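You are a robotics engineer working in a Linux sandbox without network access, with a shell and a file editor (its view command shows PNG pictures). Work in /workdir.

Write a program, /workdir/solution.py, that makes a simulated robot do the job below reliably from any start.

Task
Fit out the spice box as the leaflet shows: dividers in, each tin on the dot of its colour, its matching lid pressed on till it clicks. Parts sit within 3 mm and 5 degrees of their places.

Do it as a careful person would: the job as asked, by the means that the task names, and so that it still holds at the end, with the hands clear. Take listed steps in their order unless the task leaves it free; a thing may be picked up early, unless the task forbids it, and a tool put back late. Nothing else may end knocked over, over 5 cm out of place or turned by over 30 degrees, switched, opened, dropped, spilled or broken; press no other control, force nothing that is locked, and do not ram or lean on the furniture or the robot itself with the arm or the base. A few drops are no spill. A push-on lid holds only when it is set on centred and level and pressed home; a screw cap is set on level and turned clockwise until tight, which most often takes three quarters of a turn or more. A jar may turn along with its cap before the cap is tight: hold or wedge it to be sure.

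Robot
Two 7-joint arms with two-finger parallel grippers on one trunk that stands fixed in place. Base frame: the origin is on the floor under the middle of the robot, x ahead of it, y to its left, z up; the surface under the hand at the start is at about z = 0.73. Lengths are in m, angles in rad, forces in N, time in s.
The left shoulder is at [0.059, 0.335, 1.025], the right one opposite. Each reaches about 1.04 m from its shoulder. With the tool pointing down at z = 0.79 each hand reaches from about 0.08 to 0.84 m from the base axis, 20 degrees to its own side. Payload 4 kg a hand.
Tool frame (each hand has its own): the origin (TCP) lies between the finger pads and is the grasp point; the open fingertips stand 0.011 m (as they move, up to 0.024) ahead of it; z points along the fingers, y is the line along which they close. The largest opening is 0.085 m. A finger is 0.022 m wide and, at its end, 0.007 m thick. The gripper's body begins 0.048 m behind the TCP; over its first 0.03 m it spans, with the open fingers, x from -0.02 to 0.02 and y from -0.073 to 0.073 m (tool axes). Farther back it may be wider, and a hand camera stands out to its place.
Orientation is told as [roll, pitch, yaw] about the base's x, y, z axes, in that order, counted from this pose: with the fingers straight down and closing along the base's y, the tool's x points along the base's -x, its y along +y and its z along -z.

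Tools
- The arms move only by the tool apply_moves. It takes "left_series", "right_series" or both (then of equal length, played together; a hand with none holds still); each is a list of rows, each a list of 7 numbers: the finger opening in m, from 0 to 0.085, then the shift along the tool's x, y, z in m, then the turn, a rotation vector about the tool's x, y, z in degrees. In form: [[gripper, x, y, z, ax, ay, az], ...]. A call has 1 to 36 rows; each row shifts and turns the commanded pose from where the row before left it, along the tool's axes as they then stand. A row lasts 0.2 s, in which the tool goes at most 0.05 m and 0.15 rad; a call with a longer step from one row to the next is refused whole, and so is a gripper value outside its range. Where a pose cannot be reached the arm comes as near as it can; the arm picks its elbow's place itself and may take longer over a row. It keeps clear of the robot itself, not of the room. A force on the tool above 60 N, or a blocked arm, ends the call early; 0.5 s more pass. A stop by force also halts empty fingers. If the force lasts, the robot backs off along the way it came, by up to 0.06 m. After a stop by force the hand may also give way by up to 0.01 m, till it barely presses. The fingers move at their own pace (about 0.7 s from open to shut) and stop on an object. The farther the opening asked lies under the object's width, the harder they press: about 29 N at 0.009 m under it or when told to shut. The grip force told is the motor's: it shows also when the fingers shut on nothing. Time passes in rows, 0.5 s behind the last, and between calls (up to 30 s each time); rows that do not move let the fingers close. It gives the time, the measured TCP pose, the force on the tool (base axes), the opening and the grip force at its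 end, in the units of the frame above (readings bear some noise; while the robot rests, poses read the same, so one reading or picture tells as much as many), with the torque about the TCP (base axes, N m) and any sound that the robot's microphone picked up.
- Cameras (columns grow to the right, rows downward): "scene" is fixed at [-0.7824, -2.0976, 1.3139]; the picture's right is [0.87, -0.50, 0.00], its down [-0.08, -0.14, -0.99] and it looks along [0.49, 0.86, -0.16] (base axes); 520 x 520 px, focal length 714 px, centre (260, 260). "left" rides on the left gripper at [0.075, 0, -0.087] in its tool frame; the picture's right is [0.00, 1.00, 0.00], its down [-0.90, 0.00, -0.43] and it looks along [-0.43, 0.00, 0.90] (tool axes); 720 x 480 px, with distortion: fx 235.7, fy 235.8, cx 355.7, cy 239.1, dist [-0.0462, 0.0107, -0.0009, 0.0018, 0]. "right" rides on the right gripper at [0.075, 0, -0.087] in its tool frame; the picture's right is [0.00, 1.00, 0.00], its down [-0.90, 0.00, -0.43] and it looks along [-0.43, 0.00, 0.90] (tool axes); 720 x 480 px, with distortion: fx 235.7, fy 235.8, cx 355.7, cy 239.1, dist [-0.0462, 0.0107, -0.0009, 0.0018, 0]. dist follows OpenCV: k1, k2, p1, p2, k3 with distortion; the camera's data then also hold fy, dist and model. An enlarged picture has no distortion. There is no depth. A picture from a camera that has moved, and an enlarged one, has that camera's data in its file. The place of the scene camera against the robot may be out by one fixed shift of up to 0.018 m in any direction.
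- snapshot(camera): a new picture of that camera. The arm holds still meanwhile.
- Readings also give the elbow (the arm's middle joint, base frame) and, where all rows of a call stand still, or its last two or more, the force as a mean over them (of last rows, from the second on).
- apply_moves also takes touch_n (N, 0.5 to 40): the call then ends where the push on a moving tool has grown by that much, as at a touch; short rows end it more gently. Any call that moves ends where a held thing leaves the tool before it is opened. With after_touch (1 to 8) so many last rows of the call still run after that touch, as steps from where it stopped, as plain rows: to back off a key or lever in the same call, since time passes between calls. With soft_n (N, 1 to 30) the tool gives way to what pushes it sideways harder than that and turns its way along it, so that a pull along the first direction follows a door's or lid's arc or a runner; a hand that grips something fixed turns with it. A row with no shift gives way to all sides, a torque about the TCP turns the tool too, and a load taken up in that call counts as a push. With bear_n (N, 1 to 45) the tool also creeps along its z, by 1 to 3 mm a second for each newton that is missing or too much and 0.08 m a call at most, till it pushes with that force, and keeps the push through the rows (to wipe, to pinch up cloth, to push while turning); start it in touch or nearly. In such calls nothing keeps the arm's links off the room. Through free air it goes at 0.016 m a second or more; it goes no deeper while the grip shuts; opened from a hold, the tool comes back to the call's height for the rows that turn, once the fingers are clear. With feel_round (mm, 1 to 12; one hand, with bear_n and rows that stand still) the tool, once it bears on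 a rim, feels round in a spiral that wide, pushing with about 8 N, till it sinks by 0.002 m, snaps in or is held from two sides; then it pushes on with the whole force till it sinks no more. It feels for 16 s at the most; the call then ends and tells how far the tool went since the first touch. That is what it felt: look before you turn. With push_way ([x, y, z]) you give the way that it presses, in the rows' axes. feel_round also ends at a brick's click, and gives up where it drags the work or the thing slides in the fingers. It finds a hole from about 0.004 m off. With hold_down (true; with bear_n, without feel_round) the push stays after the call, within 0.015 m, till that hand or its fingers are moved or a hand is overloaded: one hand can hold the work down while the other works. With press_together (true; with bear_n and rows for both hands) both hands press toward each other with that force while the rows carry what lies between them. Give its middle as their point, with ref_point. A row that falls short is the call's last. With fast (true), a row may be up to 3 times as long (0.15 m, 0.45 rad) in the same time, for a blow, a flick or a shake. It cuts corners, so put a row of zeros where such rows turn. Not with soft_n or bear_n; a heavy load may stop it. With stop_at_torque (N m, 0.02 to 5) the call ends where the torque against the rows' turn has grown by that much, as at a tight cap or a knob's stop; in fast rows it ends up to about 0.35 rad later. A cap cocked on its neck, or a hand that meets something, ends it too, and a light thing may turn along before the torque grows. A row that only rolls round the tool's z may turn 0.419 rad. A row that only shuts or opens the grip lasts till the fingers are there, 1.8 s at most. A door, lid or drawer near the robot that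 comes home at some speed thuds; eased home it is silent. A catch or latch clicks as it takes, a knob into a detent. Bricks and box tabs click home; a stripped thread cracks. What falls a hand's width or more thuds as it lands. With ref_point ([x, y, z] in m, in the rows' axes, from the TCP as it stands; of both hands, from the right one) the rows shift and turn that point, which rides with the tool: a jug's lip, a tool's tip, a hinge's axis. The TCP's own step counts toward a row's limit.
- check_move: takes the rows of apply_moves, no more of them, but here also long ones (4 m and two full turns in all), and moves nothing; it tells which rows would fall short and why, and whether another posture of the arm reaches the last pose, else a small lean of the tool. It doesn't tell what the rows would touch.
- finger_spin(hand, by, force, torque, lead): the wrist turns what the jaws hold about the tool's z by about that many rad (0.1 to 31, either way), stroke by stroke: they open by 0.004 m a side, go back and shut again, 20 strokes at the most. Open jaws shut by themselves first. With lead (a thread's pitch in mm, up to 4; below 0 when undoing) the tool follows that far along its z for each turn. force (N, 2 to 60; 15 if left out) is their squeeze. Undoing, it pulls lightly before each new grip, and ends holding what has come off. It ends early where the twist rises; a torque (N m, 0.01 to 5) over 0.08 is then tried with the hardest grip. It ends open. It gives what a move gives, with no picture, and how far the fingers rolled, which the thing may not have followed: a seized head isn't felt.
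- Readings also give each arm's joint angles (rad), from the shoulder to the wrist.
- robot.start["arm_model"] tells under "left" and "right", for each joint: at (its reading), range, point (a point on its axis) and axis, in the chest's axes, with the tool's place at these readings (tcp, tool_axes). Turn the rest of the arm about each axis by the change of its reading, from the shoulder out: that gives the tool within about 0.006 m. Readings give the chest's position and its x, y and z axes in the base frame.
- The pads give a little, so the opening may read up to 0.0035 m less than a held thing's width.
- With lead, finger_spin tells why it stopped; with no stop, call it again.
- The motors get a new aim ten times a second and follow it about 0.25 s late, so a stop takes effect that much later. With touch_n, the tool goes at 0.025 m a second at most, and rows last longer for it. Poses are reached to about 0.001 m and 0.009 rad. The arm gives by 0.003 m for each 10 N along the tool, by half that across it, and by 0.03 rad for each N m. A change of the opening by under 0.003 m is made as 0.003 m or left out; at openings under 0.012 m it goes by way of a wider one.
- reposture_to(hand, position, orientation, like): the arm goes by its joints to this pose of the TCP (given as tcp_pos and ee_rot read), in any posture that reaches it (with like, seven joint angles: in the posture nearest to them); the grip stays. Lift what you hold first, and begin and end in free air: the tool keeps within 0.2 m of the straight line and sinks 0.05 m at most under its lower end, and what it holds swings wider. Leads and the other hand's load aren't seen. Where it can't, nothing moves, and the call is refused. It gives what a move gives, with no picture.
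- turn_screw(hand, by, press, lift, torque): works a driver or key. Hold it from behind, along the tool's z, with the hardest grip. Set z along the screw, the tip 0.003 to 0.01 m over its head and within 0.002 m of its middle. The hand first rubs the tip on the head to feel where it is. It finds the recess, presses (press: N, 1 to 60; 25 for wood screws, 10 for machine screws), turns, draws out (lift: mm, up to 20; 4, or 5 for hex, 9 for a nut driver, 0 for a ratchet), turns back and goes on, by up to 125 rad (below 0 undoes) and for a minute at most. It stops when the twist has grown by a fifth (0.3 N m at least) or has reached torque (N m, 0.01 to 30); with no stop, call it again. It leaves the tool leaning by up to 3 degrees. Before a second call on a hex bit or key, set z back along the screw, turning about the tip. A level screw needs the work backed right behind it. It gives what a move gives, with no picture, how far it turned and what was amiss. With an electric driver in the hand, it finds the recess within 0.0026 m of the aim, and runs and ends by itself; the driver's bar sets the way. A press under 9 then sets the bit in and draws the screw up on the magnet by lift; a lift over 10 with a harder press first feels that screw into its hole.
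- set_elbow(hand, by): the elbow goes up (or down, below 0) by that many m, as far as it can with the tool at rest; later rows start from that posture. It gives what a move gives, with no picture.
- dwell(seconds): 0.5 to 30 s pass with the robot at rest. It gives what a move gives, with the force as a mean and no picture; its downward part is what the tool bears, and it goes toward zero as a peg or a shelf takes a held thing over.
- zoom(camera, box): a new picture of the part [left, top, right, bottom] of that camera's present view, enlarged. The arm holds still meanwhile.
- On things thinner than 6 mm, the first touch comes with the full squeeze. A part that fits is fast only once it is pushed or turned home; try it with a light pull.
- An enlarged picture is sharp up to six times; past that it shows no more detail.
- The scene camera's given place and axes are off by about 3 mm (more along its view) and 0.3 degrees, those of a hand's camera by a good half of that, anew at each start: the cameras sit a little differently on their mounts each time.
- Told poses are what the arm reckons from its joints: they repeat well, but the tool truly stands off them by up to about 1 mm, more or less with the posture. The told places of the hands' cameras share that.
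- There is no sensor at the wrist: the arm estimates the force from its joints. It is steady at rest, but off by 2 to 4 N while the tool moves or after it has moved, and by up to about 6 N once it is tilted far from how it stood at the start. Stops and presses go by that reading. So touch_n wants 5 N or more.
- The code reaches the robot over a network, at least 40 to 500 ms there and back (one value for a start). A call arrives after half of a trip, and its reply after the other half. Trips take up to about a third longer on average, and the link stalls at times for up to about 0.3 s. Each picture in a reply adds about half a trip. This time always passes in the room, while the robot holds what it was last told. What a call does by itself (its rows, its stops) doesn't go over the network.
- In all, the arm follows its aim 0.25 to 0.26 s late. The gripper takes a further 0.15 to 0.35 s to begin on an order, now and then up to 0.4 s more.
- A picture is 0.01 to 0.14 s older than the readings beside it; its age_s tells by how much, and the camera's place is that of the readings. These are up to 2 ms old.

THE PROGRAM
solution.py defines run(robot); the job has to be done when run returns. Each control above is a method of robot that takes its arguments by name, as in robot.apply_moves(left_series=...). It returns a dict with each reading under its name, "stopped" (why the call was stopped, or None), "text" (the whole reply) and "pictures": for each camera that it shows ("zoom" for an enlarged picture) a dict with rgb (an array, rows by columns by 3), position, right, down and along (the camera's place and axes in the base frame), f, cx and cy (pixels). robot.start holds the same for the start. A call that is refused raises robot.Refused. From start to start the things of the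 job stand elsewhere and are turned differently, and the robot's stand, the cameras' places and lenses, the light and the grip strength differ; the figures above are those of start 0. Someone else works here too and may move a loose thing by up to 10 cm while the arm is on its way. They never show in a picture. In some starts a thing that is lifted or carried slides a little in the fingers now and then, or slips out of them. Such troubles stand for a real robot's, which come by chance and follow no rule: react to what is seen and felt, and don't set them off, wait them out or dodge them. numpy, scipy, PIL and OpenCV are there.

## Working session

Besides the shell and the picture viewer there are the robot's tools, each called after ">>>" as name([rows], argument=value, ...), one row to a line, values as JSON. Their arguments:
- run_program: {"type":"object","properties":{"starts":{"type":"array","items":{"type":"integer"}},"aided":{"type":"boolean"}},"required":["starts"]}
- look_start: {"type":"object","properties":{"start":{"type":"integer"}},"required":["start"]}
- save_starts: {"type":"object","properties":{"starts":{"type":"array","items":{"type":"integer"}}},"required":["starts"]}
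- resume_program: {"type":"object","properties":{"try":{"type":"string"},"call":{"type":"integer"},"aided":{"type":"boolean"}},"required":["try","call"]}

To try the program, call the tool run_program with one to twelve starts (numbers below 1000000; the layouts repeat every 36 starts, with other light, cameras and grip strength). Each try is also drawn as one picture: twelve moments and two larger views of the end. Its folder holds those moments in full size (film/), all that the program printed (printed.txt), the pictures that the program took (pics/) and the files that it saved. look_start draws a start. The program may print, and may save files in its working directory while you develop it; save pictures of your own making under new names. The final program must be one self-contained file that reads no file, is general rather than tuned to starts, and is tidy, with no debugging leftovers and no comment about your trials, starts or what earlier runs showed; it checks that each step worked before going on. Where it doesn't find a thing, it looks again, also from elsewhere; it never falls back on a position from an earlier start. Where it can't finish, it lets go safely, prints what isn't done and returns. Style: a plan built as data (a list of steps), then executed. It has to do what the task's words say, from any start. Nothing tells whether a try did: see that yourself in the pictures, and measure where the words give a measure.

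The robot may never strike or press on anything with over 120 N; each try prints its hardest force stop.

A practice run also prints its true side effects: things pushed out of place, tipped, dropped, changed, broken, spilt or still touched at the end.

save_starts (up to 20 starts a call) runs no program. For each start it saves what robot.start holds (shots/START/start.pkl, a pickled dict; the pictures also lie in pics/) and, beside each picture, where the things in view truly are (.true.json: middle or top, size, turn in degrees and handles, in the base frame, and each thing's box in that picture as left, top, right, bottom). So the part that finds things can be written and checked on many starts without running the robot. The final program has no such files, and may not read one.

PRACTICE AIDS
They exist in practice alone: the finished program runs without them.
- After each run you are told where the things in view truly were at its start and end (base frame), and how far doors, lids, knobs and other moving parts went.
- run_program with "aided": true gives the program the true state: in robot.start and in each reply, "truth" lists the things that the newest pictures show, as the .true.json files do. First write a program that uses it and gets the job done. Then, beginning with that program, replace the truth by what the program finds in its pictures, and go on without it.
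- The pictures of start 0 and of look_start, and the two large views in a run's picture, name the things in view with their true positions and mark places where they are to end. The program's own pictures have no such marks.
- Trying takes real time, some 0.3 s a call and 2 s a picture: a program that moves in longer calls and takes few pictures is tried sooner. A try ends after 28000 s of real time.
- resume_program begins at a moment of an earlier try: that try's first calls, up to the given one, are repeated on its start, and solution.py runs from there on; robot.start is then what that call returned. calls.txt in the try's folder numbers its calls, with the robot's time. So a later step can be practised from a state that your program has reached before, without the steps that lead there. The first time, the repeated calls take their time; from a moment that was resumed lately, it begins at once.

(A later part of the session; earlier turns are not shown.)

View /workdir/view/a.png

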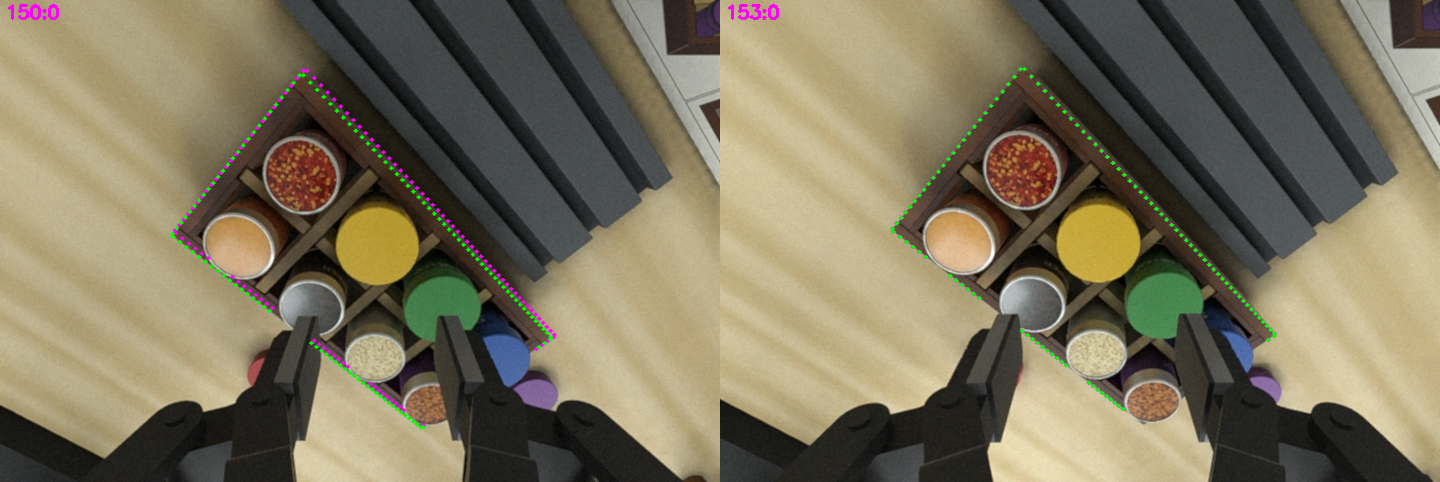

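```bash
cd /workdir && wc -l src/*.py && cat src/p1*.py src/p2*.py
```

```text
  276 src/p1_geometry.py
  240 src/p2_vision.py
  218 src/p3_scene.py
  173 src/p4_arm.py
  201 src/p5_plan.py
  411 src/p6_job.py
 1519 total
"""Fits out the spice box: dividers in, each tin on its dot, each lid pressed on.

The left hand does the work and looks with its own camera; the right hand only helps to stand up
a divider that lies flat.  Lengths are in m, angles in rad, places in the robot's base frame.
"""
import functools
import itertools
import math
from dataclasses import dataclass, field

import cv2
import numpy as np
from scipy import ndimage
from scipy.optimize import linear_sum_assignment
from scipy.spatial.transform import Rotation

MM = 0.001
DEG = math.pi / 180
UP = np.array([0.0, 0.0, 1.0])
SIGNS = np.array([-1, 1])

# ---------------------------------------------------------------- the kit

TABLE_Z = 0.73
WORK_AREA = (0.20, 1.00, -0.26, 0.96)               # x from, x to, y from, y to

SIZES = {kind: np.array(size) * MM for kind, size in {
    "box": (248, 132, 48), "rack": (271, 114, 18), "long": (231, 8, 32), "short": (115, 8, 32),
    "tin": (42, 42, 58), "lid": (48.2, 48.2, 13.5)}.items()}
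DIVIDERS = ("long", "short")
ROUND = ("tin", "lid")
BOX_FLOOR = -8 * MM                                 # in the frame of the box; every frame is at its thing's middle
BOX_WALL = 12 * MM
CELL_PITCH = 58 * MM
DOT_RADIUS = 17 * MM
RACK_FLOOR = 8 * MM
NOTCH_WIDTH = 9 * MM
LID_ABOVE_TIN = 3.7 * MM                            # once it has clicked
LID_SNAP = 1.2 * MM                                 # how far it sinks as it clicks

# Middle of each dot in the box's frame, in the leaflet's order: the back row, then the front row.
DOTS = {colour: np.array([x, y]) * CELL_PITCH for colour, x, y in [
    ("blue", 1.5, 0.5), ("green", 0.5, 0.5), ("yellow", -0.5, 0.5), ("red", -1.5, 0.5),
    ("purple", 1.5, -0.5), ("white", 0.5, -0.5), ("black", -0.5, -0.5), ("orange", -1.5, -0.5)]}

# Tints, as View.tint gives them: lightness, red against blue, green against both.
PAINTS = {"red": (-0.65, 0.68, -0.49), "yellow": (-0.35, 1.05, 0.43), "green": (-0.65, -0.38, 0.47),
          "blue": (-0.70, -1.10, -0.13), "orange": (-0.55, 1.00, -0.03), "black": (-1.15, -0.30, -0.06),
          "white": (0.10, -0.29, -0.05), "purple": (-0.55, -0.50, -0.57)}
SPICES = {"red": (-0.62, 0.67, -0.25), "yellow": (-0.07, 0.30, 0.07), "green": (-0.57, 0.03, 0.28),
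          "blue": (0.37, -0.34, -0.06), "orange": (-0.35, 1.11, 0.29), "black": (-0.94, -0.18, -0.06),
          "white": (0.15, -0.03, 0.01), "purple": (-0.53, 0.64, -0.01)}
WOOD = (-0.10, 0.19, 0.035)
TINTS = {"box": (-0.60, 0.22, -0.11), "rack": (-0.75, -0.35, -0.06), "long": WOOD, "short": WOOD}


# ---------------------------------------------------------------- poses and shapes

def wrap(angle):
    return (angle + math.pi) % (2 * math.pi) - math.pi


def turn(roll=0.0, pitch=0.0, yaw=0.0):
    return Rotation.from_euler("xyz", [roll, pitch, yaw]).as_matrix()


class Pose:
    """A frame: its origin p and its axes, the columns of R."""

    def __init__(self, p=(0, 0, 0), R=np.eye(3)):
        self.p, self.R = np.array(p, float), np.array(R, float)

    def __matmul__(self, other):
        return Pose(self(other.p), self.R @ other.R)

    def __call__(self, points):
        return np.asarray(points) @ self.R.T + self.p

    def inverse(self):
        return Pose(-self.R.T @ self.p, self.R.T)

    @property
    def yaw(self):
        return math.atan2(self.R[1, 0], self.R[0, 0])

    @property
    def tilt(self):
        return math.acos(np.clip(self.R[2, 2], -1, 1))

    def shifted(self, shift):
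        return Pose(self.p + shift, self.R)

    def nudged(self, step):
        """Shifted along, and turned about, its own axes."""
        return self @ Pose(step[:3], Rotation.from_rotvec(step[3:]).as_matrix())


@dataclass
class Edges:
    """Points on the edges of a thing; each is in sight when one of the two faces beside it is."""
    points: np.ndarray
    tangents: np.ndarray
    faces: np.ndarray
    tags: np.ndarray

    def __add__(self, other):
        return Edges(*(np.concatenate(pair) for pair in zip(vars(self).values(), vars(other).values())))

    def __getitem__(self, chosen):
        return Edges(*(column[chosen] for column in vars(self).values()))

    def moved(self, pose):
        return Edges(pose(self.points), self.tangents @ pose.R.T, self.faces @ pose.R.T, self.tags)


def joined(pieces):
    return sum(pieces[1:], pieces[0])


def ring(radius, z, tag="", slopes=(90, 90), middle=(0, 0), count=72):
    """A level circle between two faces that look outward, and upward by these slopes in degrees."""
    angles = np.arange(count) * 2 * math.pi / count
    outward = np.column_stack([np.cos(angles), np.sin(angles), np.zeros(count)])
    faces = np.stack([math.cos(slope * DEG) * outward + math.sin(slope * DEG) * UP for slope in slopes], axis=1)
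    return Edges(outward * radius + [*middle, z], np.cross(UP, outward), faces, np.full(count, tag))


def line(start, end, faces, tag, spacing):
    start, end = np.array(start, float), np.array(end, float)
    length = np.linalg.norm(end - start)
    count = max(3, round(length / spacing))
    places = np.linspace(1.5 * MM, length - 1.5 * MM, count)[:, None]
    way = (end - start) / length
    return Edges(start + places * way, np.tile(way, (count, 1)), np.tile(np.array(faces, float), (count, 1, 1)),
                 np.full(count, tag))


def divider_edges(kind):
    """The long divider has three notches in its top, a short one has one notch in its foot."""
    x, y, z = SIZES[kind] / 2
    notched = 1 if kind == "long" else -1
    notches = np.array([-1, 0, 1] if kind == "long" else [0]) * CELL_PITCH
    stops = np.sort(np.r_[-x, notches - NOTCH_WIDTH / 2, notches + NOTCH_WIDTH / 2, x]).reshape(-1, 2)
    pieces = []
    for level, spans in ((notched, stops), (-notched, [(-x, x)])):
        for span in spans:
            for side in (-1, 1):
                pieces.append(line((span[0], side * y, level * z), (span[1], side * y, level * z),
                                   [level * UP, (0, side, 0)], "top" if level > 0 else "foot", 5 * MM))
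            for at, way in zip(span, (-1, 1)):
                tag, depth = ("end", 0) if abs(at) == x else ("notch", z)
                wall = -UP if tag == "notch" and level < 0 else (way, 0, 0)
                pieces.append(line((at, -y, level * z), (at, y, level * z), [level * UP, wall], tag, MM))
                if level == notched:
                    for side in (-1, 1):
                        pieces.append(line((at, side * y, level * z), (at, side * y, level * (depth - z)),
                                           [wall, (0, side, 0)], tag, 3 * MM))
    return joined(pieces)


def rim_edges(kind):
    x, y, z = SIZES[kind] / 2
    corners = np.array([(x, y, z), (-x, y, z), (-x, -y, z), (x, -y, z), (x, y, z)])
    return joined([line(a, b, [UP, UP], tag, 5 * MM) for a, b, tag in zip(corners, corners[1:], ("top", "end") * 2)])


def box_edges():
    dots = [ring(DOT_RADIUS, BOX_FLOOR + 0.4 * MM, "dot", middle=dot, count=40) for dot in DOTS.values()]
    return joined([rim_edges("box"), *dots])


def tin_edges():
    radius, _, top = SIZES["tin"] / 2
    return joined([ring(radius - 1.6 * MM, top, "top"), ring(radius, top - 1.1 * MM, "top", (55, 0)),
                   ring(radius, top - 12.5 * MM, "label", (0, 0)), ring(radius, 3 * MM - top, "label", (0, 0))])


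def lid_edges():
    radius, _, top = SIZES["lid"] / 2
    return joined([ring(radius, top - 0.4 * MM, "top", (90, 0)), ring(radius, top - 3.1 * MM, "seam", (0, 0)),
                   ring(radius, -top, "foot", (0, -90))])


DETAILS = {"box": box_edges(), "rack": rim_edges("rack"), "long": divider_edges("long"),
           "short": divider_edges("short"), "tin": tin_edges(), "lid": lid_edges()}
SHAPES = {kind: edges[edges.tags != "notch"] for kind, edges in DETAILS.items()}    # notches are too blunt to measure by


@dataclass
class Block:
    """A solid cuboid, or a cylinder about its z."""
    pose: Pose
    half: np.ndarray
    round: bool = False

    def gap(self, points):
        """How far points lie outside it; below zero inside."""
        local = np.abs(self.pose.inverse()(points))
        if self.round:
            local = np.stack([np.hypot(local[..., 0], local[..., 1]), 0 * local[..., 1], local[..., 2]], axis=-1)
        beyond = local - self.half
        return np.linalg.norm(np.maximum(beyond, 0), axis=-1) + np.minimum(beyond.max(-1), 0)

    def hides(self, eye, points, margin=MM):
        start, half = self.pose.inverse()(eye), self.half + margin
        way = self.pose.inverse()(points) - start + 1e-9
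        ends = np.sort([(-half - start) / way, (half - start) / way], axis=0)
        enter, leave = ends[0].max(-1), np.minimum(ends[1].min(-1), 1 - 3 * margin / np.linalg.norm(way, axis=-1))
        if not self.round:
            return enter < leave
        nearest = np.clip(-way[:, :2] @ start[:2] / np.sum(way[:, :2] ** 2, axis=1), enter, leave)
        return (enter < leave) & (np.linalg.norm(start[:2] + nearest[:, None] * way[:, :2], axis=1) < half[0])

    def corners(self):
        if self.round:
            return self.pose(np.vstack([ring(self.half[0], z, count=16).points for z in self.half[2] * SIGNS]))
        return self.pose(self.half * list(itertools.product(SIGNS, repeat=3)))


@dataclass(eq=False)
class Thing:
    kind: str
    pose: Pose
    colour: str = ""

    def __str__(self):
        return f"{self.kind} divider" if self.kind in DIVIDERS else f"{self.colour} {self.kind}".strip()

    @property
    def body(self):
        return Block(self.pose, SIZES[self.kind] / 2, self.kind in ROUND)

    def blocks(self):
        """What is solid of it: of the box, its four walls."""
        if self.kind != "box":
            return [self.body]
        half = SIZES["box"] / 2
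        return [Block(self.pose @ Pose(sign * axis * (half - BOX_WALL / 2)), np.where(axis, BOX_WALL / 2, half))
                for axis in np.eye(3)[:2] for sign in SIGNS]


# ---------------------------------------------------------------- the hand

SHOULDER = np.array([0.06, 0.33, 1.025])
WRIST_TO_TCP = 0.3095
WRIST_RANGE = (0.26, 0.715)
WRIST_TURN = 150 * DEG
TURN_STEP = 0.11
TOOL_DOWN = np.diag([-1.0, 1.0, -1.0])
CAMERA_IN_TOOL = Pose([0.075, 0, -0.0865], np.column_stack([(0, 1, 0), (-0.9028, 0, -0.4301), (-0.4301, 0, 0.9028)]))
FULL_OPENING = 0.085
FINGER_WIDTH = 22 * MM
BODY_BEHIND_TCP = 52 * MM


def fingertip(opening):
    """How far the fingertips stand ahead of the TCP: they swing forward as they close."""
    return math.sqrt(0.0575 ** 2 - (opening / 2 - 0.0057) ** 2) - 0.033


def finger_thickness(behind_tip):
    return np.interp(behind_tip, np.array([6, 6.5, 15, 36, 46, 70]) * MM, np.array([7.5, 11, 13.5, 17, 32, 55]) * MM)


@functools.lru_cache
def hand_outline(opening):
    """Points on the outside of the pads, the fingers, the camera and the wrist, in the tool's frame."""
    pads = [(x * FINGER_WIDTH / 2, side * (opening / 2 + y), fingertip(opening) - behind)
            for behind in np.arange(0, 37, 9) * MM for y in (0, finger_thickness(0))
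            for x in (-1, -0.5, 0, 0.5, 1) for side in SIGNS]
    fingers = [(x * (7 * MM if behind < 0.035 else 0.02), side * min(opening / 2 + finger_thickness(behind), 0.073),
                fingertip(opening) - behind)
               for behind in np.array([6.5, 11, 15, 21, 28, 36, 46, 58, 70]) * MM for x in (-1, 0, 1) for side in SIGNS]
    camera = list(itertools.product((0.05, 0.075, 0.10), (-0.03, 0, 0.03), (-0.07, -0.11)))
    wrist = [ring(0.045, -back, count=12).points for back in (0.08, 0.14, 0.2, 0.3)]
    return np.vstack([pads, fingers, camera, *wrist])
# ---------------------------------------------------------------- pictures

def tints(rgb):
    """Log lightness, red against blue and green against both: shade changes the first alone."""
    r, g, b = np.moveaxis(np.log(np.asarray(rgb, np.float32) + 8), -1, 0)
    return np.stack([(r + g + b) / 3, r - b, g - (r + b) / 2], axis=-1)


def sample(image, pixels):
    flat = np.asarray(pixels, np.float32).reshape(-1, 2)
    padded = np.resize(flat, (len(flat) // 1024 + 1, 1024, 2))
    values = cv2.remap(image, padded, None, cv2.INTER_LINEAR, borderMode=cv2.BORDER_REPLICATE)
    return values.reshape(-1, *image.shape[2:])[:len(flat)].reshape(*np.shape(pixels)[:-1], *image.shape[2:])


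@dataclass
class Optics:
    """What is learnt about the hand's camera: how it truly sits, and how the table top looks in it."""
    mount: Pose = field(default_factory=Pose)
    table: np.ndarray = field(default_factory=lambda: np.zeros(3, np.float32))


class Lens:
    """A camera at some pose, on a hand that is open by so much."""

    def __init__(self, data, told, opening, optics):
        self.data, self.told, self.opening, self.optics = data, told, opening, optics
        self.tool, self.load = told @ CAMERA_IN_TOOL.inverse(), None
        self.height, self.width = data["rgb"].shape[:2]

    @property
    def eye(self):
        return self.told(self.optics.mount.p)

    def project(self, points, mount=None):
        """Pixels and depths of points."""
        data = self.data
        x, y, z = np.moveaxis((self.told @ (mount or self.optics.mount)).inverse()(points), -1, 0)
        z = np.maximum(z, MM)
        x, y = x / z, y / z
        if "dist" in data:
            k1, k2, p1, p2, k3 = data["dist"]
            r2 = x * x + y * y
            gain = 1 + r2 * (k1 + r2 * (k2 + r2 * k3))
            x, y = (x * gain + 2 * p1 * x * y + p2 * (r2 + 2 * x * x),
                    y * gain + 2 * p2 * x * y + p1 * (r2 + 2 * y * y))
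        return np.stack([data["cx"] + data["f"] * x, data["cy"] + data.get("fy", data["f"]) * y], axis=-1), z

    def sees(self, points, margin=2 * MM):
        """Which points lie in the picture and are not behind the hand or its load."""
        pixels, _ = self.project(points)
        seen = (pixels > 3).all(-1) & (pixels < [self.width - 4, self.height - 4]).all(-1)
        eye = CAMERA_IN_TOOL.p
        rays = self.tool.inverse()(points) - eye
        for face in (FINGER_WIDTH / 2 + margin, -FINGER_WIDTH / 2 - margin):
            share = (face - eye[0]) / np.minimum(rays[..., 0], -1e-6)
            aside = np.abs(rays[..., 1] * share) - self.opening / 2
            ahead = eye[2] + rays[..., 2] * share
            behind = fingertip(self.opening) - ahead
            width = np.where(behind > 0.032, np.inf, finger_thickness(behind) + 3 * margin)
            on_finger = (behind > -margin) & (aside > -margin) & (aside < width)
            seen &= (share > 1) | ~(on_finger | (ahead < -BODY_BEHIND_TCP))
        if self.load:
            seen &= ~self.load.hides(self.eye, np.reshape(points, (-1, 3)), margin).reshape(seen.shape)
        return seen


class View(Lens):
    """A picture with its camera."""

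    def __init__(self, picture, opening, optics):
        axes = Rotation.from_matrix(np.column_stack([picture["right"], picture["down"], picture["along"]]))
        super().__init__(picture, Pose(picture["position"], axes.as_matrix()), opening, optics)
        self.smooth = cv2.GaussianBlur(picture["rgb"].astype(np.float32), (0, 0), 0.8 if "dist" in picture else 1.2)
        opponents = cv2.transform(self.smooth, np.array([[1 / 3, 1 / 3, 1 / 3], [1, 0, -1], [-0.7, 1.4, -0.7]]))
        self.slopes = [cv2.Sobel(opponents, -1, dx, 1 - dx, scale=1 / 8) for dx in (1, 0)]
        self.level = cv2.GaussianBlur(opponents[..., 0], (0, 0), 3) + 25

    def tint(self, points):
        """The tint at these points against that of the table top."""
        return tints(sample(self.smooth, self.project(points)[0])) - self.optics.table


def mismatch(tint, wanted):
    """How far tints lie from a wanted one; shade and gloss count little."""
    return np.linalg.norm((tint - np.asarray(wanted, np.float32)) * np.float32([0.35, 0.7, 1.3]), axis=-1)


# ---------------------------------------------------------------- fitting edges to pictures

class Profiles:
    """How strong an edge a view shows at each offset across each edge point of a thing that is in sight."""

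    def __init__(self, view, edges, pose, reach, blocks=()):
        points = pose(edges.points)
        rays = view.eye - points
        rays /= np.linalg.norm(rays, axis=1, keepdims=True)
        shown = (np.einsum("nfk,nk->nf", edges.faces @ pose.R.T, rays).max(1) > 0.12) & view.sees(points)
        shown &= np.abs(np.sum(edges.tangents @ pose.R.T * rays, 1)) < 0.97
        for block in blocks:
            shown &= ~block.hides(view.eye, points)
        self.view, self.edges = view, edges[shown]
        self.pixels, depth = view.project(points[shown])
        along = view.project(pose(self.edges.points + MM * self.edges.tangents))[0] - self.pixels
        along /= np.linalg.norm(along, axis=1, keepdims=True)
        self.across = along[:, ::-1] * [1, -1]
        self.pixel = depth / view.data["f"]
        self.grain = float(np.median(self.pixel)) if shown.any() else MM
        reach = max(reach, 2.5 * self.grain)
        self.offsets = np.linspace(-reach, reach, 2 * int(min(reach / (0.6 * self.grain), 100)) + 1)
        places = self.pixels[:, None] + (self.across / self.pixel[:, None])[:, None] * self.offsets[:, None]
        gx, gy = (sample(slope, places) for slope in view.slopes)
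        ax, ay = along.T[:, :, None, None]
        slope = np.linalg.norm(gx * ay - gy * ax, axis=-1) - 0.7 * np.linalg.norm(gx * ax + gy * ay, axis=-1)
        slope = np.maximum(slope, 0) / sample(view.level, self.pixels)[:, None]
        self.strength = slope / (slope + 0.03)

    def shifts(self, pose, mount=None):
        """How far each edge point moves across its edge when the thing takes another pose."""
        pixels, _ = self.view.project(pose(self.edges.points), mount)
        return np.sum((pixels - self.pixels) * self.across, 1) * self.pixel

    def peaks(self):
        """Offset and strength of the best edge near each point."""
        s = self.strength
        middle = s[:, 1:-1]
        crest = np.where((middle >= s[:, :-2]) & (middle > s[:, 2:]), middle, 0)
        best = np.argmax(crest * (1 - 0.6 * (self.offsets[1:-1] / self.offsets[-1]) ** 2), axis=1)
        rows = np.arange(len(s))
        a, b, c = (s[rows, best + k] for k in range(3))
        fine = np.clip((a - c) / np.minimum(2 * (a - 2 * b + c), -1e-9), -0.5, 0.5)
        return self.offsets[best + 1] + fine * (self.offsets[1] - self.offsets[0]), crest[rows, best]

    def hits(self, leeway=0.9 * MM):
        """How well the picture bears out each point, from 0 to 1."""
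        offset, strength = self.peaks()
        return (np.abs(offset) < max(leeway, 1.1 * self.grain)) * np.clip((strength - 0.15) / 0.2, 0, 1)


@dataclass
class Fit:
    pose: Pose
    profiles: list

    def hits(self, tag=None):
        return np.concatenate([np.zeros(0)] + [each.hits()[each.edges.tags == (tag or each.edges.tags)]
                                               for each in self.profiles])

    def support(self, tag=None):
        """The share of the edge points in sight (of those with this tag) that the pictures bear out."""
        hits = self.hits(tag)
        return hits.sum() / max(len(hits), 5)

    def sure(self):
        return self.support() > 0.5 and all(self.support(tag) > 0.3 for tag in ("top", "end") if len(self.hits(tag)) > 5)


def search(profiles, pose, span, rounds):
    """The nudge within the span that lays the most edge points on edges, from coarse to fine."""
    free = np.flatnonzero(span)
    rates = [np.column_stack([each.shifts(pose.nudged(0.01 * span * np.eye(6)[k])) / 0.01 for k in free])
             for each in profiles]
    random = np.random.default_rng(0)
    tries = np.vstack([np.zeros(len(free)), random.uniform(-1, 1, (400 * len(free), len(free)))])
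    for spread in 0.2 * 0.5 ** np.arange(rounds):
        score = -0.02 * np.mean(tries ** 2, axis=1) * sum(len(rate) for rate in rates)
        for each, rate in zip(profiles, rates):
            step, count = each.offsets[1] - each.offsets[0], len(each.offsets)
            blur = 0.4 * spread * each.offsets[-1] / step
            wide = ndimage.gaussian_filter1d(ndimage.maximum_filter1d(each.strength, 2 * int(blur) + 1), 0.7 * blur)
            index = np.clip(np.rint(tries @ rate.T / step).astype(int) + count // 2, 0, count - 1)
            score += wide[np.arange(len(rate)), index].sum(1)
        best = tries[np.argsort(-score)[:20]]
        tries = np.clip(np.vstack([best, np.repeat(best, 40, 0) + random.normal(0, spread / 2, (800, len(free)))]), -1, 1)
    step = np.zeros(6)
    step[free] = best[0] * span[free]
    return pose.nudged(step)


def polish(profiles, pose, span, mount_span=np.zeros(6)):
    """The pose, and the camera's mount if it is given a span, that best fit the nearest edges."""
    spans = np.r_[span, mount_span]
    free = np.flatnonzero(spans)
    mount = profiles[0].view.optics.mount
    seat = np.r_[np.zeros(6), mount.p, Rotation.from_matrix(mount.R).as_rotvec()]

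    def unpack(values):
        step = seat.copy()
        step[free] += values * spans[free]
        return pose.nudged(step[:6]), Pose(step[6:9], Rotation.from_rotvec(step[9:]).as_matrix())

    offsets, strengths = np.hstack([each.peaks() for each in profiles])
    trust = strengths / np.concatenate([np.full(len(each.pixels), 0.06 * MM + 0.25 * each.grain) for each in profiles])
    shifts = np.array([np.concatenate([each.shifts(*unpack(values)) for each in profiles])
                       for values in 0.01 * np.eye(len(free) + 1, len(free), -1)])
    rates, wanted = (shifts[1:] - shifts[0]) / 0.01 * trust, (offsets - shifts[0]) * trust
    values = np.zeros(len(free))
    for leeway in np.maximum(30 * 0.6 ** np.arange(14), 1):
        weighted = rates / (1 + ((values @ rates - wanted) / leeway) ** 2)
        values = np.linalg.solve(weighted @ rates.T + np.eye(len(free)), weighted @ wanted - seat[free] / spans[free])
    return unpack(values)


def fit(views, edges, pose, span, others=(), passes=2):
    """Fits edges, partly hidden by other things, to the views, nudging the pose by about the span at most."""
    span = np.array(span, float)
    extent = np.abs(edges.points - edges.points.mean(0)).max()
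    blocks = [block for thing in others for block in thing.blocks() if block.gap(pose.p) < extent + 0.1]

    def read(reach):
        profiles = [Profiles(view, edges, pose, reach, blocks) for view in views]
        return [each for each in profiles if len(each.pixels) > 3]

    sweep = span * np.repeat([1, extent], 3)
    for scale in 0.4 ** np.arange(passes if sweep.max() > MM else 0):
        profiles = read(scale * (np.linalg.norm(sweep[:3]) + sweep[3:].max()))
        if profiles:
            pose = search(profiles, pose, scale * span * (sweep > MM), rounds=4)
    for _ in range(2):
        profiles = read(0.7 * MM)
        if profiles:
            pose, _ = polish(profiles, pose, span)
    return Fit(pose, read(1.4 * MM))


def height_marks(view, edges, pose):
    """The clear edges of a thing that would move in the picture if it sank, each put just where the view shows it."""
    profiles = Profiles(view, edges, pose, 1.4 * MM)
    offsets, strengths = profiles.peaks()
    rates = profiles.shifts(pose.shifted(MM * UP)) / MM
    telling = (np.abs(rates) > 0.35) & (strengths > 0.5)
    marks = profiles.edges[telling].moved(pose)
    marks.points[:, 2] += offsets[telling] / rates[telling]
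    return marks


def level_span(pose, along, across, yaw=0.0):
    """The span, in its own axes, of a thing that rests on something level."""
    upward = np.abs(pose.R[2]) > 0.7
    return np.r_[np.where(upward, 0, [along, across, across]), np.where(upward, yaw, 0)]
```

```bash
cd /workdir && cat src/p3*.py src/p4*.py
```

```text
# ---------------------------------------------------------------- finding things on the table

BOX_SPAN = np.array([6 * MM, 6 * MM, 8 * MM, 0, 0, 2 * DEG])       # with height left free: the camera's is not yet known
LEAST_SCORE = {"lid": 0.56, "tin": 0.4, "long": 0.3, "short": 0.3}
LEAST_MERIT = 0.54


def grid(area, cell, z):
    xs, ys = np.arange(area[0], area[1], cell), np.arange(area[2], area[3], cell)
    return np.stack(np.broadcast_arrays(xs[:, None], ys[None, :], z), axis=-1)


def table_tint(views):
    """The tint of the bare table top: the middle one of those that look like light wood."""
    points = grid(WORK_AREA, 0.01, TABLE_Z).reshape(-1, 3)
    tint = np.vstack([view.tint(points[view.sees(points)]) + view.optics.table for view in views])
    return np.median(tint[(np.abs(tint[:, 1] - 0.4) < 0.3) & (np.abs(tint[:, 2] - 0.07) < 0.1)], axis=0)


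def best_views(views, point, count=4):
    return sorted((view for view in views if view.sees(point)), key=lambda view: np.linalg.norm(view.eye - point))[:count]


def misfit(views, points, wanted, others=()):
    """How far the tint at these points, where they are in sight, lies from each of the wanted ones."""
    shown = [np.zeros((0, 3))]
    for view in views:
        seen = view.sees(points)
        for block in (block for thing in others for block in thing.blocks()):
            seen &= ~block.hides(view.eye, points)
        shown.append(view.tint(points)[seen])
    shown = np.vstack(shown)
    return mismatch(np.median(shown, axis=0), wanted) if len(shown) else np.ones(np.shape(wanted)[:-1])


class Chart:
    """What the views agree on at one height: the tint, and the edges as strength and twice their direction."""
    CELL = 2 * MM

    def __init__(self, views, z):
        self.points = grid(WORK_AREA, self.CELL, z)
        weight = np.full(self.points.shape[:2], 1e-3, np.float32)
        edges, tints_seen = np.zeros(weight.shape, np.complex64), np.zeros(self.points.shape, np.float32)
        for view in views:
            reach = 1.3 * (view.eye[2] - z)
            limits = np.add.outer(view.eye[:2] - WORK_AREA[::2], reach * SIGNS) / self.CELL
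            patch = tuple(slice(*limit) for limit in np.maximum(limits, 0).astype(int))
            points = self.points[patch]
            tint = view.tint(points)
            slope = (cv2.Sobel(tint, -1, 0, 1) + 1j * cv2.Sobel(tint, -1, 1, 0)) * np.float32([1, 1.5, 2]) / 8
            edge = np.sum(slope ** 2, axis=-1)
            steepness = np.sqrt(np.abs(edge)) + 1e-6
            trust = view.sees(points) * np.clip(1.2 - np.linalg.norm((points - view.eye)[..., :2], axis=-1) / reach, 0, 1)
            edges[patch] += trust * edge / steepness / (steepness + 0.05)
            tints_seen[patch] += trust[..., None] * tint
            weight[patch] += trust
        self.edges, self.tint = edges / (weight + 0.3), tints_seen / weight[..., None]

    def mean_over(self, layer, spots, weights):
        """At each cell, the weighted mean of a layer over spots that are given about it as complex numbers."""
        size = int(np.abs(spots).max() / self.CELL) + 1
        kernel = np.zeros((2 * size + 1, 2 * size + 1), np.float32)
        np.add.at(kernel, tuple(np.rint(part / self.CELL).astype(int) + size for part in (spots.real, spots.imag)), weights)
        return cv2.filter2D(np.ascontiguousarray(layer), -1, kernel / len(spots), borderType=cv2.BORDER_CONSTANT)

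    def match(self, outline, normals):
        return sum(self.mean_over(part(self.edges), outline, part(normals ** 2)) for part in (np.real, np.imag))

    def peaks(self, score, count):
        best = (score == ndimage.maximum_filter(score, 12)) & (score > 0.15)
        return [tuple(cell) for cell in np.argwhere(best)[np.argsort(-score[best])[:count]]]

    def circles(self, radius, count):
        normals = np.exp(2j * math.pi * np.arange(120) / 120)
        score = self.match(radius * normals, normals)
        return [(score[cell], Pose(self.points[cell])) for cell in self.peaks(score, count)]

    def rectangles(self, length, width, wanted, count):
        along, across = (np.arange(-size / 2, size / 2, MM) for size in (length, width))
        outline = np.r_[along + 0.5j * width, along - 0.5j * width, 1j * across + length / 2, 1j * across - length / 2]
        normals = np.r_[np.full(2 * len(along), 1j), np.ones(2 * len(across))]
        inside = outline - 3 * MM * np.sign((outline / normals).real) * normals
        off_tint = np.minimum(mismatch(self.tint, wanted), 0.4).astype(np.float32)
        score, yaws = np.zeros((2, *self.edges.shape), np.float32)
        for yaw in np.arange(0, math.pi, 3 * self.CELL / length):
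            way = np.exp(1j * yaw)
            found = self.match(outline * way, normals * way) - self.mean_over(off_tint, inside * way, 1)
            yaws[found > score] = yaw
            score = np.maximum(score, found)
        return [(score[cell], Pose(self.points[cell], turn(yaw=yaws[cell]))) for cell in self.peaks(score, count)]


def find_block(views, kind):
    """Likely poses of the box or the rack."""
    length, width, height = SIZES[kind]
    return [top.shifted(-height / 2 * UP)
            for _, top in Chart(views, TABLE_Z + height).rectangles(length, width, TINTS[kind], 3)]


def refined(views, kind, pose, others=()):
    """The fit, in the nearest views, of a thing that rests on something level at about this pose."""
    shift = 6 * MM if kind not in ROUND else 4 * MM
    span = level_span(pose, shift, 1.5 * shift if kind in DIVIDERS else shift, 0 if kind in ROUND else shift / SIZES[kind][0])
    return fit(best_views(views, pose.p), DETAILS[kind], pose, span, others)


def dot_misfit(views, box):
    """How far the tints on the floor of the box lie from the leaflet's."""
    spot = ring(DOT_RADIUS / 2, BOX_FLOOR, count=8).points
    return np.mean([misfit(views, box.pose(spot + [*dot, 0]), PAINTS[colour], [box]) for colour, dot in DOTS.items()])


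def calibrate(views, box):
    """Learns from views of the box, taken with the hand turned several ways, how the camera truly sits."""
    span, mount_span = level_span(box.pose, 5 * MM, 5 * MM, 2 * DEG), np.repeat([0.5 * MM, 0.02 * DEG], 3)
    fits = [fit([view], SHAPES["box"], box.pose, BOX_SPAN, [box], passes=3) for view in views]
    profiles = [each for found in fits if found.sure() for each in found.profiles]
    if len(profiles) < 3:
        return False
    for _ in range(3):
        box.pose, views[0].optics.mount = polish(profiles, box.pose, span, mount_span)
        profiles = [Profiles(view, SHAPES["box"], box.pose, MM, box.blocks()) for view in views]
    return True


def colour_misfits(views, thing, others=()):
    """How badly each colour suits a tin or a lid."""
    radius, _, top = SIZES[thing.kind] / 2
    face = thing.pose(np.vstack([ring(radius * share, top, count=12).points for share in (0.3, 0.5, 0.7)]))
    paints, spices = ([table[colour] for colour in DOTS] for table in (PAINTS, SPICES))
    if thing.kind == "lid":
        return dict(zip(DOTS, misfit(views, face, paints, others)))
    label = thing.pose(np.vstack([ring(radius, z * MM, count=24).points for z in (-18, -4, 8)]))
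    return dict(zip(DOTS, 0.6 * misfit(views, label, paints, [thing, *others]) + 0.4 * misfit(views, face, spices, others)))


def overlaps(thing, others):
    return any(one.body.gap(two.pose(0.8 * SHAPES[two.kind].points)).min() < 0
               for other in others if other.kind != "rack" for one, two in ((thing, other), (other, thing)))


def find_round(views, kind, colours, others):
    """The tins or lids of these colours that stand on the table."""
    radius, _, top = SIZES[kind] / 2
    if not colours:
        return []
    found, costs = [], []
    for score, pose in Chart(views, TABLE_Z + 2 * top - MM).circles(radius, len(colours) + 8):
        pose = pose.shifted((MM - top) * UP)
        if score < LEAST_SCORE[kind] or overlaps(Thing(kind, pose), others + found):
            continue
        fitted = refined(views, kind, pose, others)
        found.append(Thing(kind, fitted.pose))
        misfits = colour_misfits(best_views(views, pose.p), found[-1], others)
        costs.append([2 * misfits[colour] + 2 - score - fitted.support() for colour in colours])
        DEBUG.append((kind, fitted.pose.p, score, fitted.support("top"), fitted.support(), min(misfits.values()), min(costs[-1])))
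    costs = np.minimum(np.reshape(costs, (len(found), len(colours))), 1.6)
    return [Thing(kind, found[row].pose, colours[column])
            for row, column in zip(*linear_sum_assignment(costs)) if costs[row, column] < 1.6]


def in_rack(point, others):
    return any(thing.kind == "rack" and thing.body.gap([*point[:2], thing.pose.p[2]]) < -8 * MM for thing in others)


def find_dividers(views, kind, count, others):
    """Dividers that stand on the table or in the rack, or else lie flat."""
    length, thickness, height = SIZES[kind]
    rated, found = [], []
    for foot, tall, rolls in ((RACK_FLOOR, height, [0]), (0, height, [0]), (0, thickness, SIGNS * math.pi / 2)):
        if len(found) == count:
            break
        for score, top in Chart(views, TABLE_Z + foot + tall).rectangles(length, height + thickness - tall, WOOD, 3 + 2 * count):
            pose = top.shifted(-tall / 2 * UP)
            if score < LEAST_SCORE[kind] or in_rack(pose.p, others) != bool(foot) or overlaps(Thing(kind, pose), others):
                continue
            for roll in rolls:
                fitted = refined(views, kind, pose @ Pose(R=turn(roll)), others)
                merit = np.mean([score] + [fitted.support(tag) for tag in ("top", "end", "end", "notch")])
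                rated.append((merit, Thing(kind, fitted.pose)))
                DEBUG.append((kind, fitted.pose.p, score, roll, [fitted.support(t) for t in ("top", "foot", "end", "notch")], merit))
        found = []
        for merit, thing in sorted(rated, key=lambda pair: -pair[0]):
            if merit > LEAST_MERIT and len(found) < count and not overlaps(thing, found):
                found.append(thing)
    return found


class Clutter:
    """The room taken by what is neither bare table nor a known thing, as the views bound it."""
    CELL = 8 * MM
    AREA = (0.15, 1.10, -0.40, 1.00)

    def __init__(self, views, things):
        points = np.stack([grid(self.AREA, self.CELL, TABLE_Z + (level + 0.5) * self.CELL) for level in range(24)], axis=2)
        seen, free = np.zeros((2, *points.shape[:3]))
        for view in views:
            tint = tints(view.smooth) - view.optics.table
            known = ((np.abs(tint[..., 1]) < 0.2) & (np.abs(tint[..., 2]) < 0.06)).astype(np.uint8)
            for thing in things:
                pixels, _ = view.project(Block(thing.pose, thing.body.half + 4 * MM, thing.body.round).corners())
                cv2.fillConvexPoly(known, cv2.convexHull(np.clip(pixels, -2000, 2000).astype(np.int32)), 1)
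            known = cv2.morphologyEx(known, cv2.MORPH_CLOSE, np.ones((5, 5)))
            near = np.linalg.norm((points - view.eye)[..., :2], axis=-1) < 2 * (view.eye[2] - points[..., 2])
            near[near] = view.sees(points[near])
            seen[near] += 1
            free[near] += sample(known, view.project(points[near])[0])
        taken = np.logical_and.accumulate((seen > 0) & (free <= 0.3 * seen), axis=2)
        self.unseen = seen[..., 0] == 0
        self.room = (ndimage.distance_transform_edt(~taken) - 0.5) * self.CELL

    def gap(self, points):
        cells = (points - [*self.AREA[::2], TABLE_Z + self.CELL / 2]) / self.CELL
        above = np.maximum(cells[..., 2] - self.room.shape[2], 0) * self.CELL
        return ndimage.map_coordinates(self.room, np.moveaxis(cells, -1, 0), order=1, mode="nearest") + above


DEBUG = []
# ---------------------------------------------------------------- the arms

SETTLING = 7 * MM


class Setback(Exception):
    """A move or a check did not go as it should."""


class Lost(Setback):
    """A setback after which it is no longer known where things are."""


def tool_axes(spin, roll=0.0, pitch=0.0):
    """The tool pointing down, leaning by a roll and a pitch, then turned about the vertical."""
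    return turn(roll, pitch, spin) @ TOOL_DOWN


def tool_angles(pose):
    """Spin, roll and pitch."""
    return np.roll(Rotation.from_matrix(pose.R @ TOOL_DOWN).as_euler("xyz"), 1)


def leans(pose):
    return pose.R[2, 2] > -math.cos(4 * DEG)


class Hand:
    """One arm with its gripper and camera.  goal is the pose it was last told, pose the one it reads."""

    def __init__(self, robot, side):
        self.robot, self.side = robot, side
        self.mirror = 1 if side == "left" else -1
        self.shoulder = SHOULDER * [1, self.mirror, 1]
        self.camera = robot.snapshot(camera=side)["pictures"][side]
        self.optics, self.offset, self.sounds = Optics(), np.zeros(3), ""
        self.take_in(robot.start)
        self.goal, self.grip = self.pose, FULL_OPENING

    def take_in(self, reply):
        position, angles, self.opening, force, joints = (
            reply[f"{self.side}_{name}"] for name in ("tcp_pos", "ee_rot", "gripper_width", "wrist_force", "joint angles"))
        self.pose = Pose(position + self.offset, turn(*angles) @ TOOL_DOWN)
        self.force, self.wrist_angle = np.array(force), self.mirror * joints[6]
        self.sounds += " ".join(line for line in reply["text"].splitlines() if line.startswith("heard"))

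    def bearing(self, point):
        return math.atan2(*(point - self.shoulder)[1::-1])

    def stretch(self, pose):
        return np.linalg.norm(pose([0, 0, -WRIST_TO_TCP]) - self.shoulder)

    def wrist_turn(self, pose):
        """About how far the last joint is turned at this pose."""
        return wrap(self.bearing(pose([0, 0, -WRIST_TO_TCP])) - math.pi - (pose @ Pose(R=TOOL_DOWN)).yaw)

    def reaches(self, *poses):
        return all(WRIST_RANGE[0] < self.stretch(pose) < WRIST_RANGE[1] and abs(self.wrist_turn(pose)) < WRIST_TURN
                   for pose in poses)

    def stance(self, pose, wrist_angle=0.0):
        """Position, spin, roll and pitch, with the spin counted so that the last joint is nearest to this angle."""
        spin, roll, pitch = tool_angles(pose)
        middle = self.bearing(pose([0, 0, -WRIST_TO_TCP])) - math.pi - wrist_angle
        return np.r_[pose.p, middle + wrap(spin - middle), roll, pitch]

    def leaning_out(self, point, spin):
        """The tool at this point, leaning out from the shoulder as much as its reach needs."""
        sideways = turn(yaw=self.bearing(point))[:, 1]
        for lean in np.arange(0, 60 * DEG, 2 * DEG):
            pose = Pose(point, Rotation.from_rotvec(-lean * sideways).as_matrix() @ tool_axes(spin))
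            if self.stretch(pose) < WRIST_RANGE[1] - 0.01:
                break
        return pose

    def way_to(self, target):
        """A leaning tool does its turning well within reach."""
        def drawn_in(pose):
            out = (pose.p - self.shoulder) * [1, 1, 0]
            return pose.shifted(out * min(0, 0.45 / np.linalg.norm(out) - 1))

        turning = abs(self.stance(target)[3] - self.stance(self.goal, self.wrist_angle)[3]) > 30 * DEG
        return [drawn_in(self.goal), drawn_in(target), target] if turning and (leans(self.goal) or leans(target)) else [target]

    def rows(self, targets, step, turn_step=TURN_STEP):
        """Rows that lead from the goal through the targets."""
        rows, at, start = [], self.goal, self.stance(self.goal, self.wrist_angle)
        for end in map(self.stance, targets):
            change = end - start
            count = math.ceil(max(np.linalg.norm(change[:3]) / step, np.linalg.norm(change[3:]) / turn_step, 1))
            for stance in np.linspace(start, end, count + 1)[1:]:
                pose = Pose(stance[:3], tool_axes(*stance[3:]))
                row, at = at.inverse() @ pose, pose
                rows.append([self.grip, *row.p.tolist(), *Rotation.from_matrix(row.R).as_rotvec(degrees=True).tolist()])
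            start = end
        return rows

    def can_follow(self, *targets):
        reply = self.robot.check_move(**{f"{self.side}_series": self.rows(targets, 0.2, 0.5)})
        return "fall short" not in reply["text"]

    def play(self, *targets, step=0.045, rest=0, **guards):
        """Goes through the targets and rests for some rows; tells why it ended early, if it did."""
        rows = self.rows(targets, step) + [[self.grip, 0, 0, 0, 0, 0, 0]] * rest
        for first in range(0, len(rows), 36):
            try:
                reply = self.robot.apply_moves(**{f"{self.side}_series": rows[first:first + 36]}, **guards)
                why = reply["stopped"] or ("a pose was out of reach" if "out of reach" in reply["text"] else None)
                self.take_in(reply)
            except self.robot.Refused as refusal:
                why = str(refusal)
            if why:
                self.goal = self.pose
                return why
        self.goal = targets[-1] if targets else self.goal
        return None

    def move(self, *targets, **how):
        why = self.play(*targets, **how)
        if why:
            raise Setback(why)

    def lift(self, rise, **how):
        self.move(self.goal.shifted(rise * UP), **how)

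    def lower(self, height, step, touch=6):
        """Goes straight down to a height, but no farther than to a touch; tells how far above it that leaves it."""
        self.play(self.goal.shifted((height - self.pose.p[2]) * UP), step=step, touch_n=touch)
        return self.pose.p[2] - height

    def settle(self, target, points, tolerance):
        """Works off the joints' friction until these points of the tool stand over their places at the target.

        It starts SETTLING above the target and sinks step by step, so the joints end up as they go when lowering.
        """
        middle = points.mean(0)
        self.move(target.shifted(SETTLING * UP), rest=1)
        for height in np.linspace(SETTLING, 0, 8)[1:]:
            if np.linalg.norm((target(points) - self.pose(points))[:, :2], axis=1).max() < tolerance:
                return
            twist = Rotation.from_matrix(target.R @ self.pose.R.T).as_rotvec()
            axes = Rotation.from_rotvec(0.7 * twist).as_matrix() @ self.goal.R
            place = self.goal(middle) + 0.7 * (target(middle) - self.pose(middle))
            place[2] = target(middle)[2] + height
            self.move(Pose(place - axes @ middle, axes), rest=1)

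    def wiggle(self, radius):
        """Circles once about where it stands, sinking a little as it goes."""
        middle = self.goal
        for point, depth in zip([*ring(radius, 0, count=6).points, np.zeros(3)], np.linspace(0.7, 2.8, 7) * MM):
            self.move(middle.shifted(point - depth * UP), rest=1)

        self.grip = float(np.clip(opening, 0, FULL_OPENING))
        self.move(rest=3)

    def look(self, points=None):
        """A picture of the whole view, or an enlarged one of the part of it that holds these points."""
        if points is None:
            picture = self.robot.snapshot(camera=self.side)["pictures"][self.side]
        else:
            full = np.array(self.camera["rgb"].shape[1::-1])
            lens = Lens(self.camera, self.pose @ CAMERA_IN_TOOL, self.opening, self.optics)
            pixels = np.clip(lens.project(points)[0], 0, full)
            middle = (pixels.max(0) + pixels.min(0)) / 2
            half = np.clip(np.max((pixels.max(0) - middle + 20) / full), 0.1, 0.5) * full
            middle = np.clip(middle, half, full - half)
            box = np.rint([*(middle - half), *(middle + half)]).astype(int).tolist()
            picture = self.robot.zoom(camera=self.side, box=box)["pictures"]["zoom"]
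        view = View(picture, self.opening, self.optics)
        self.offset = self.offset + view.tool.p - self.pose.p
        self.pose = view.tool
        return view
```

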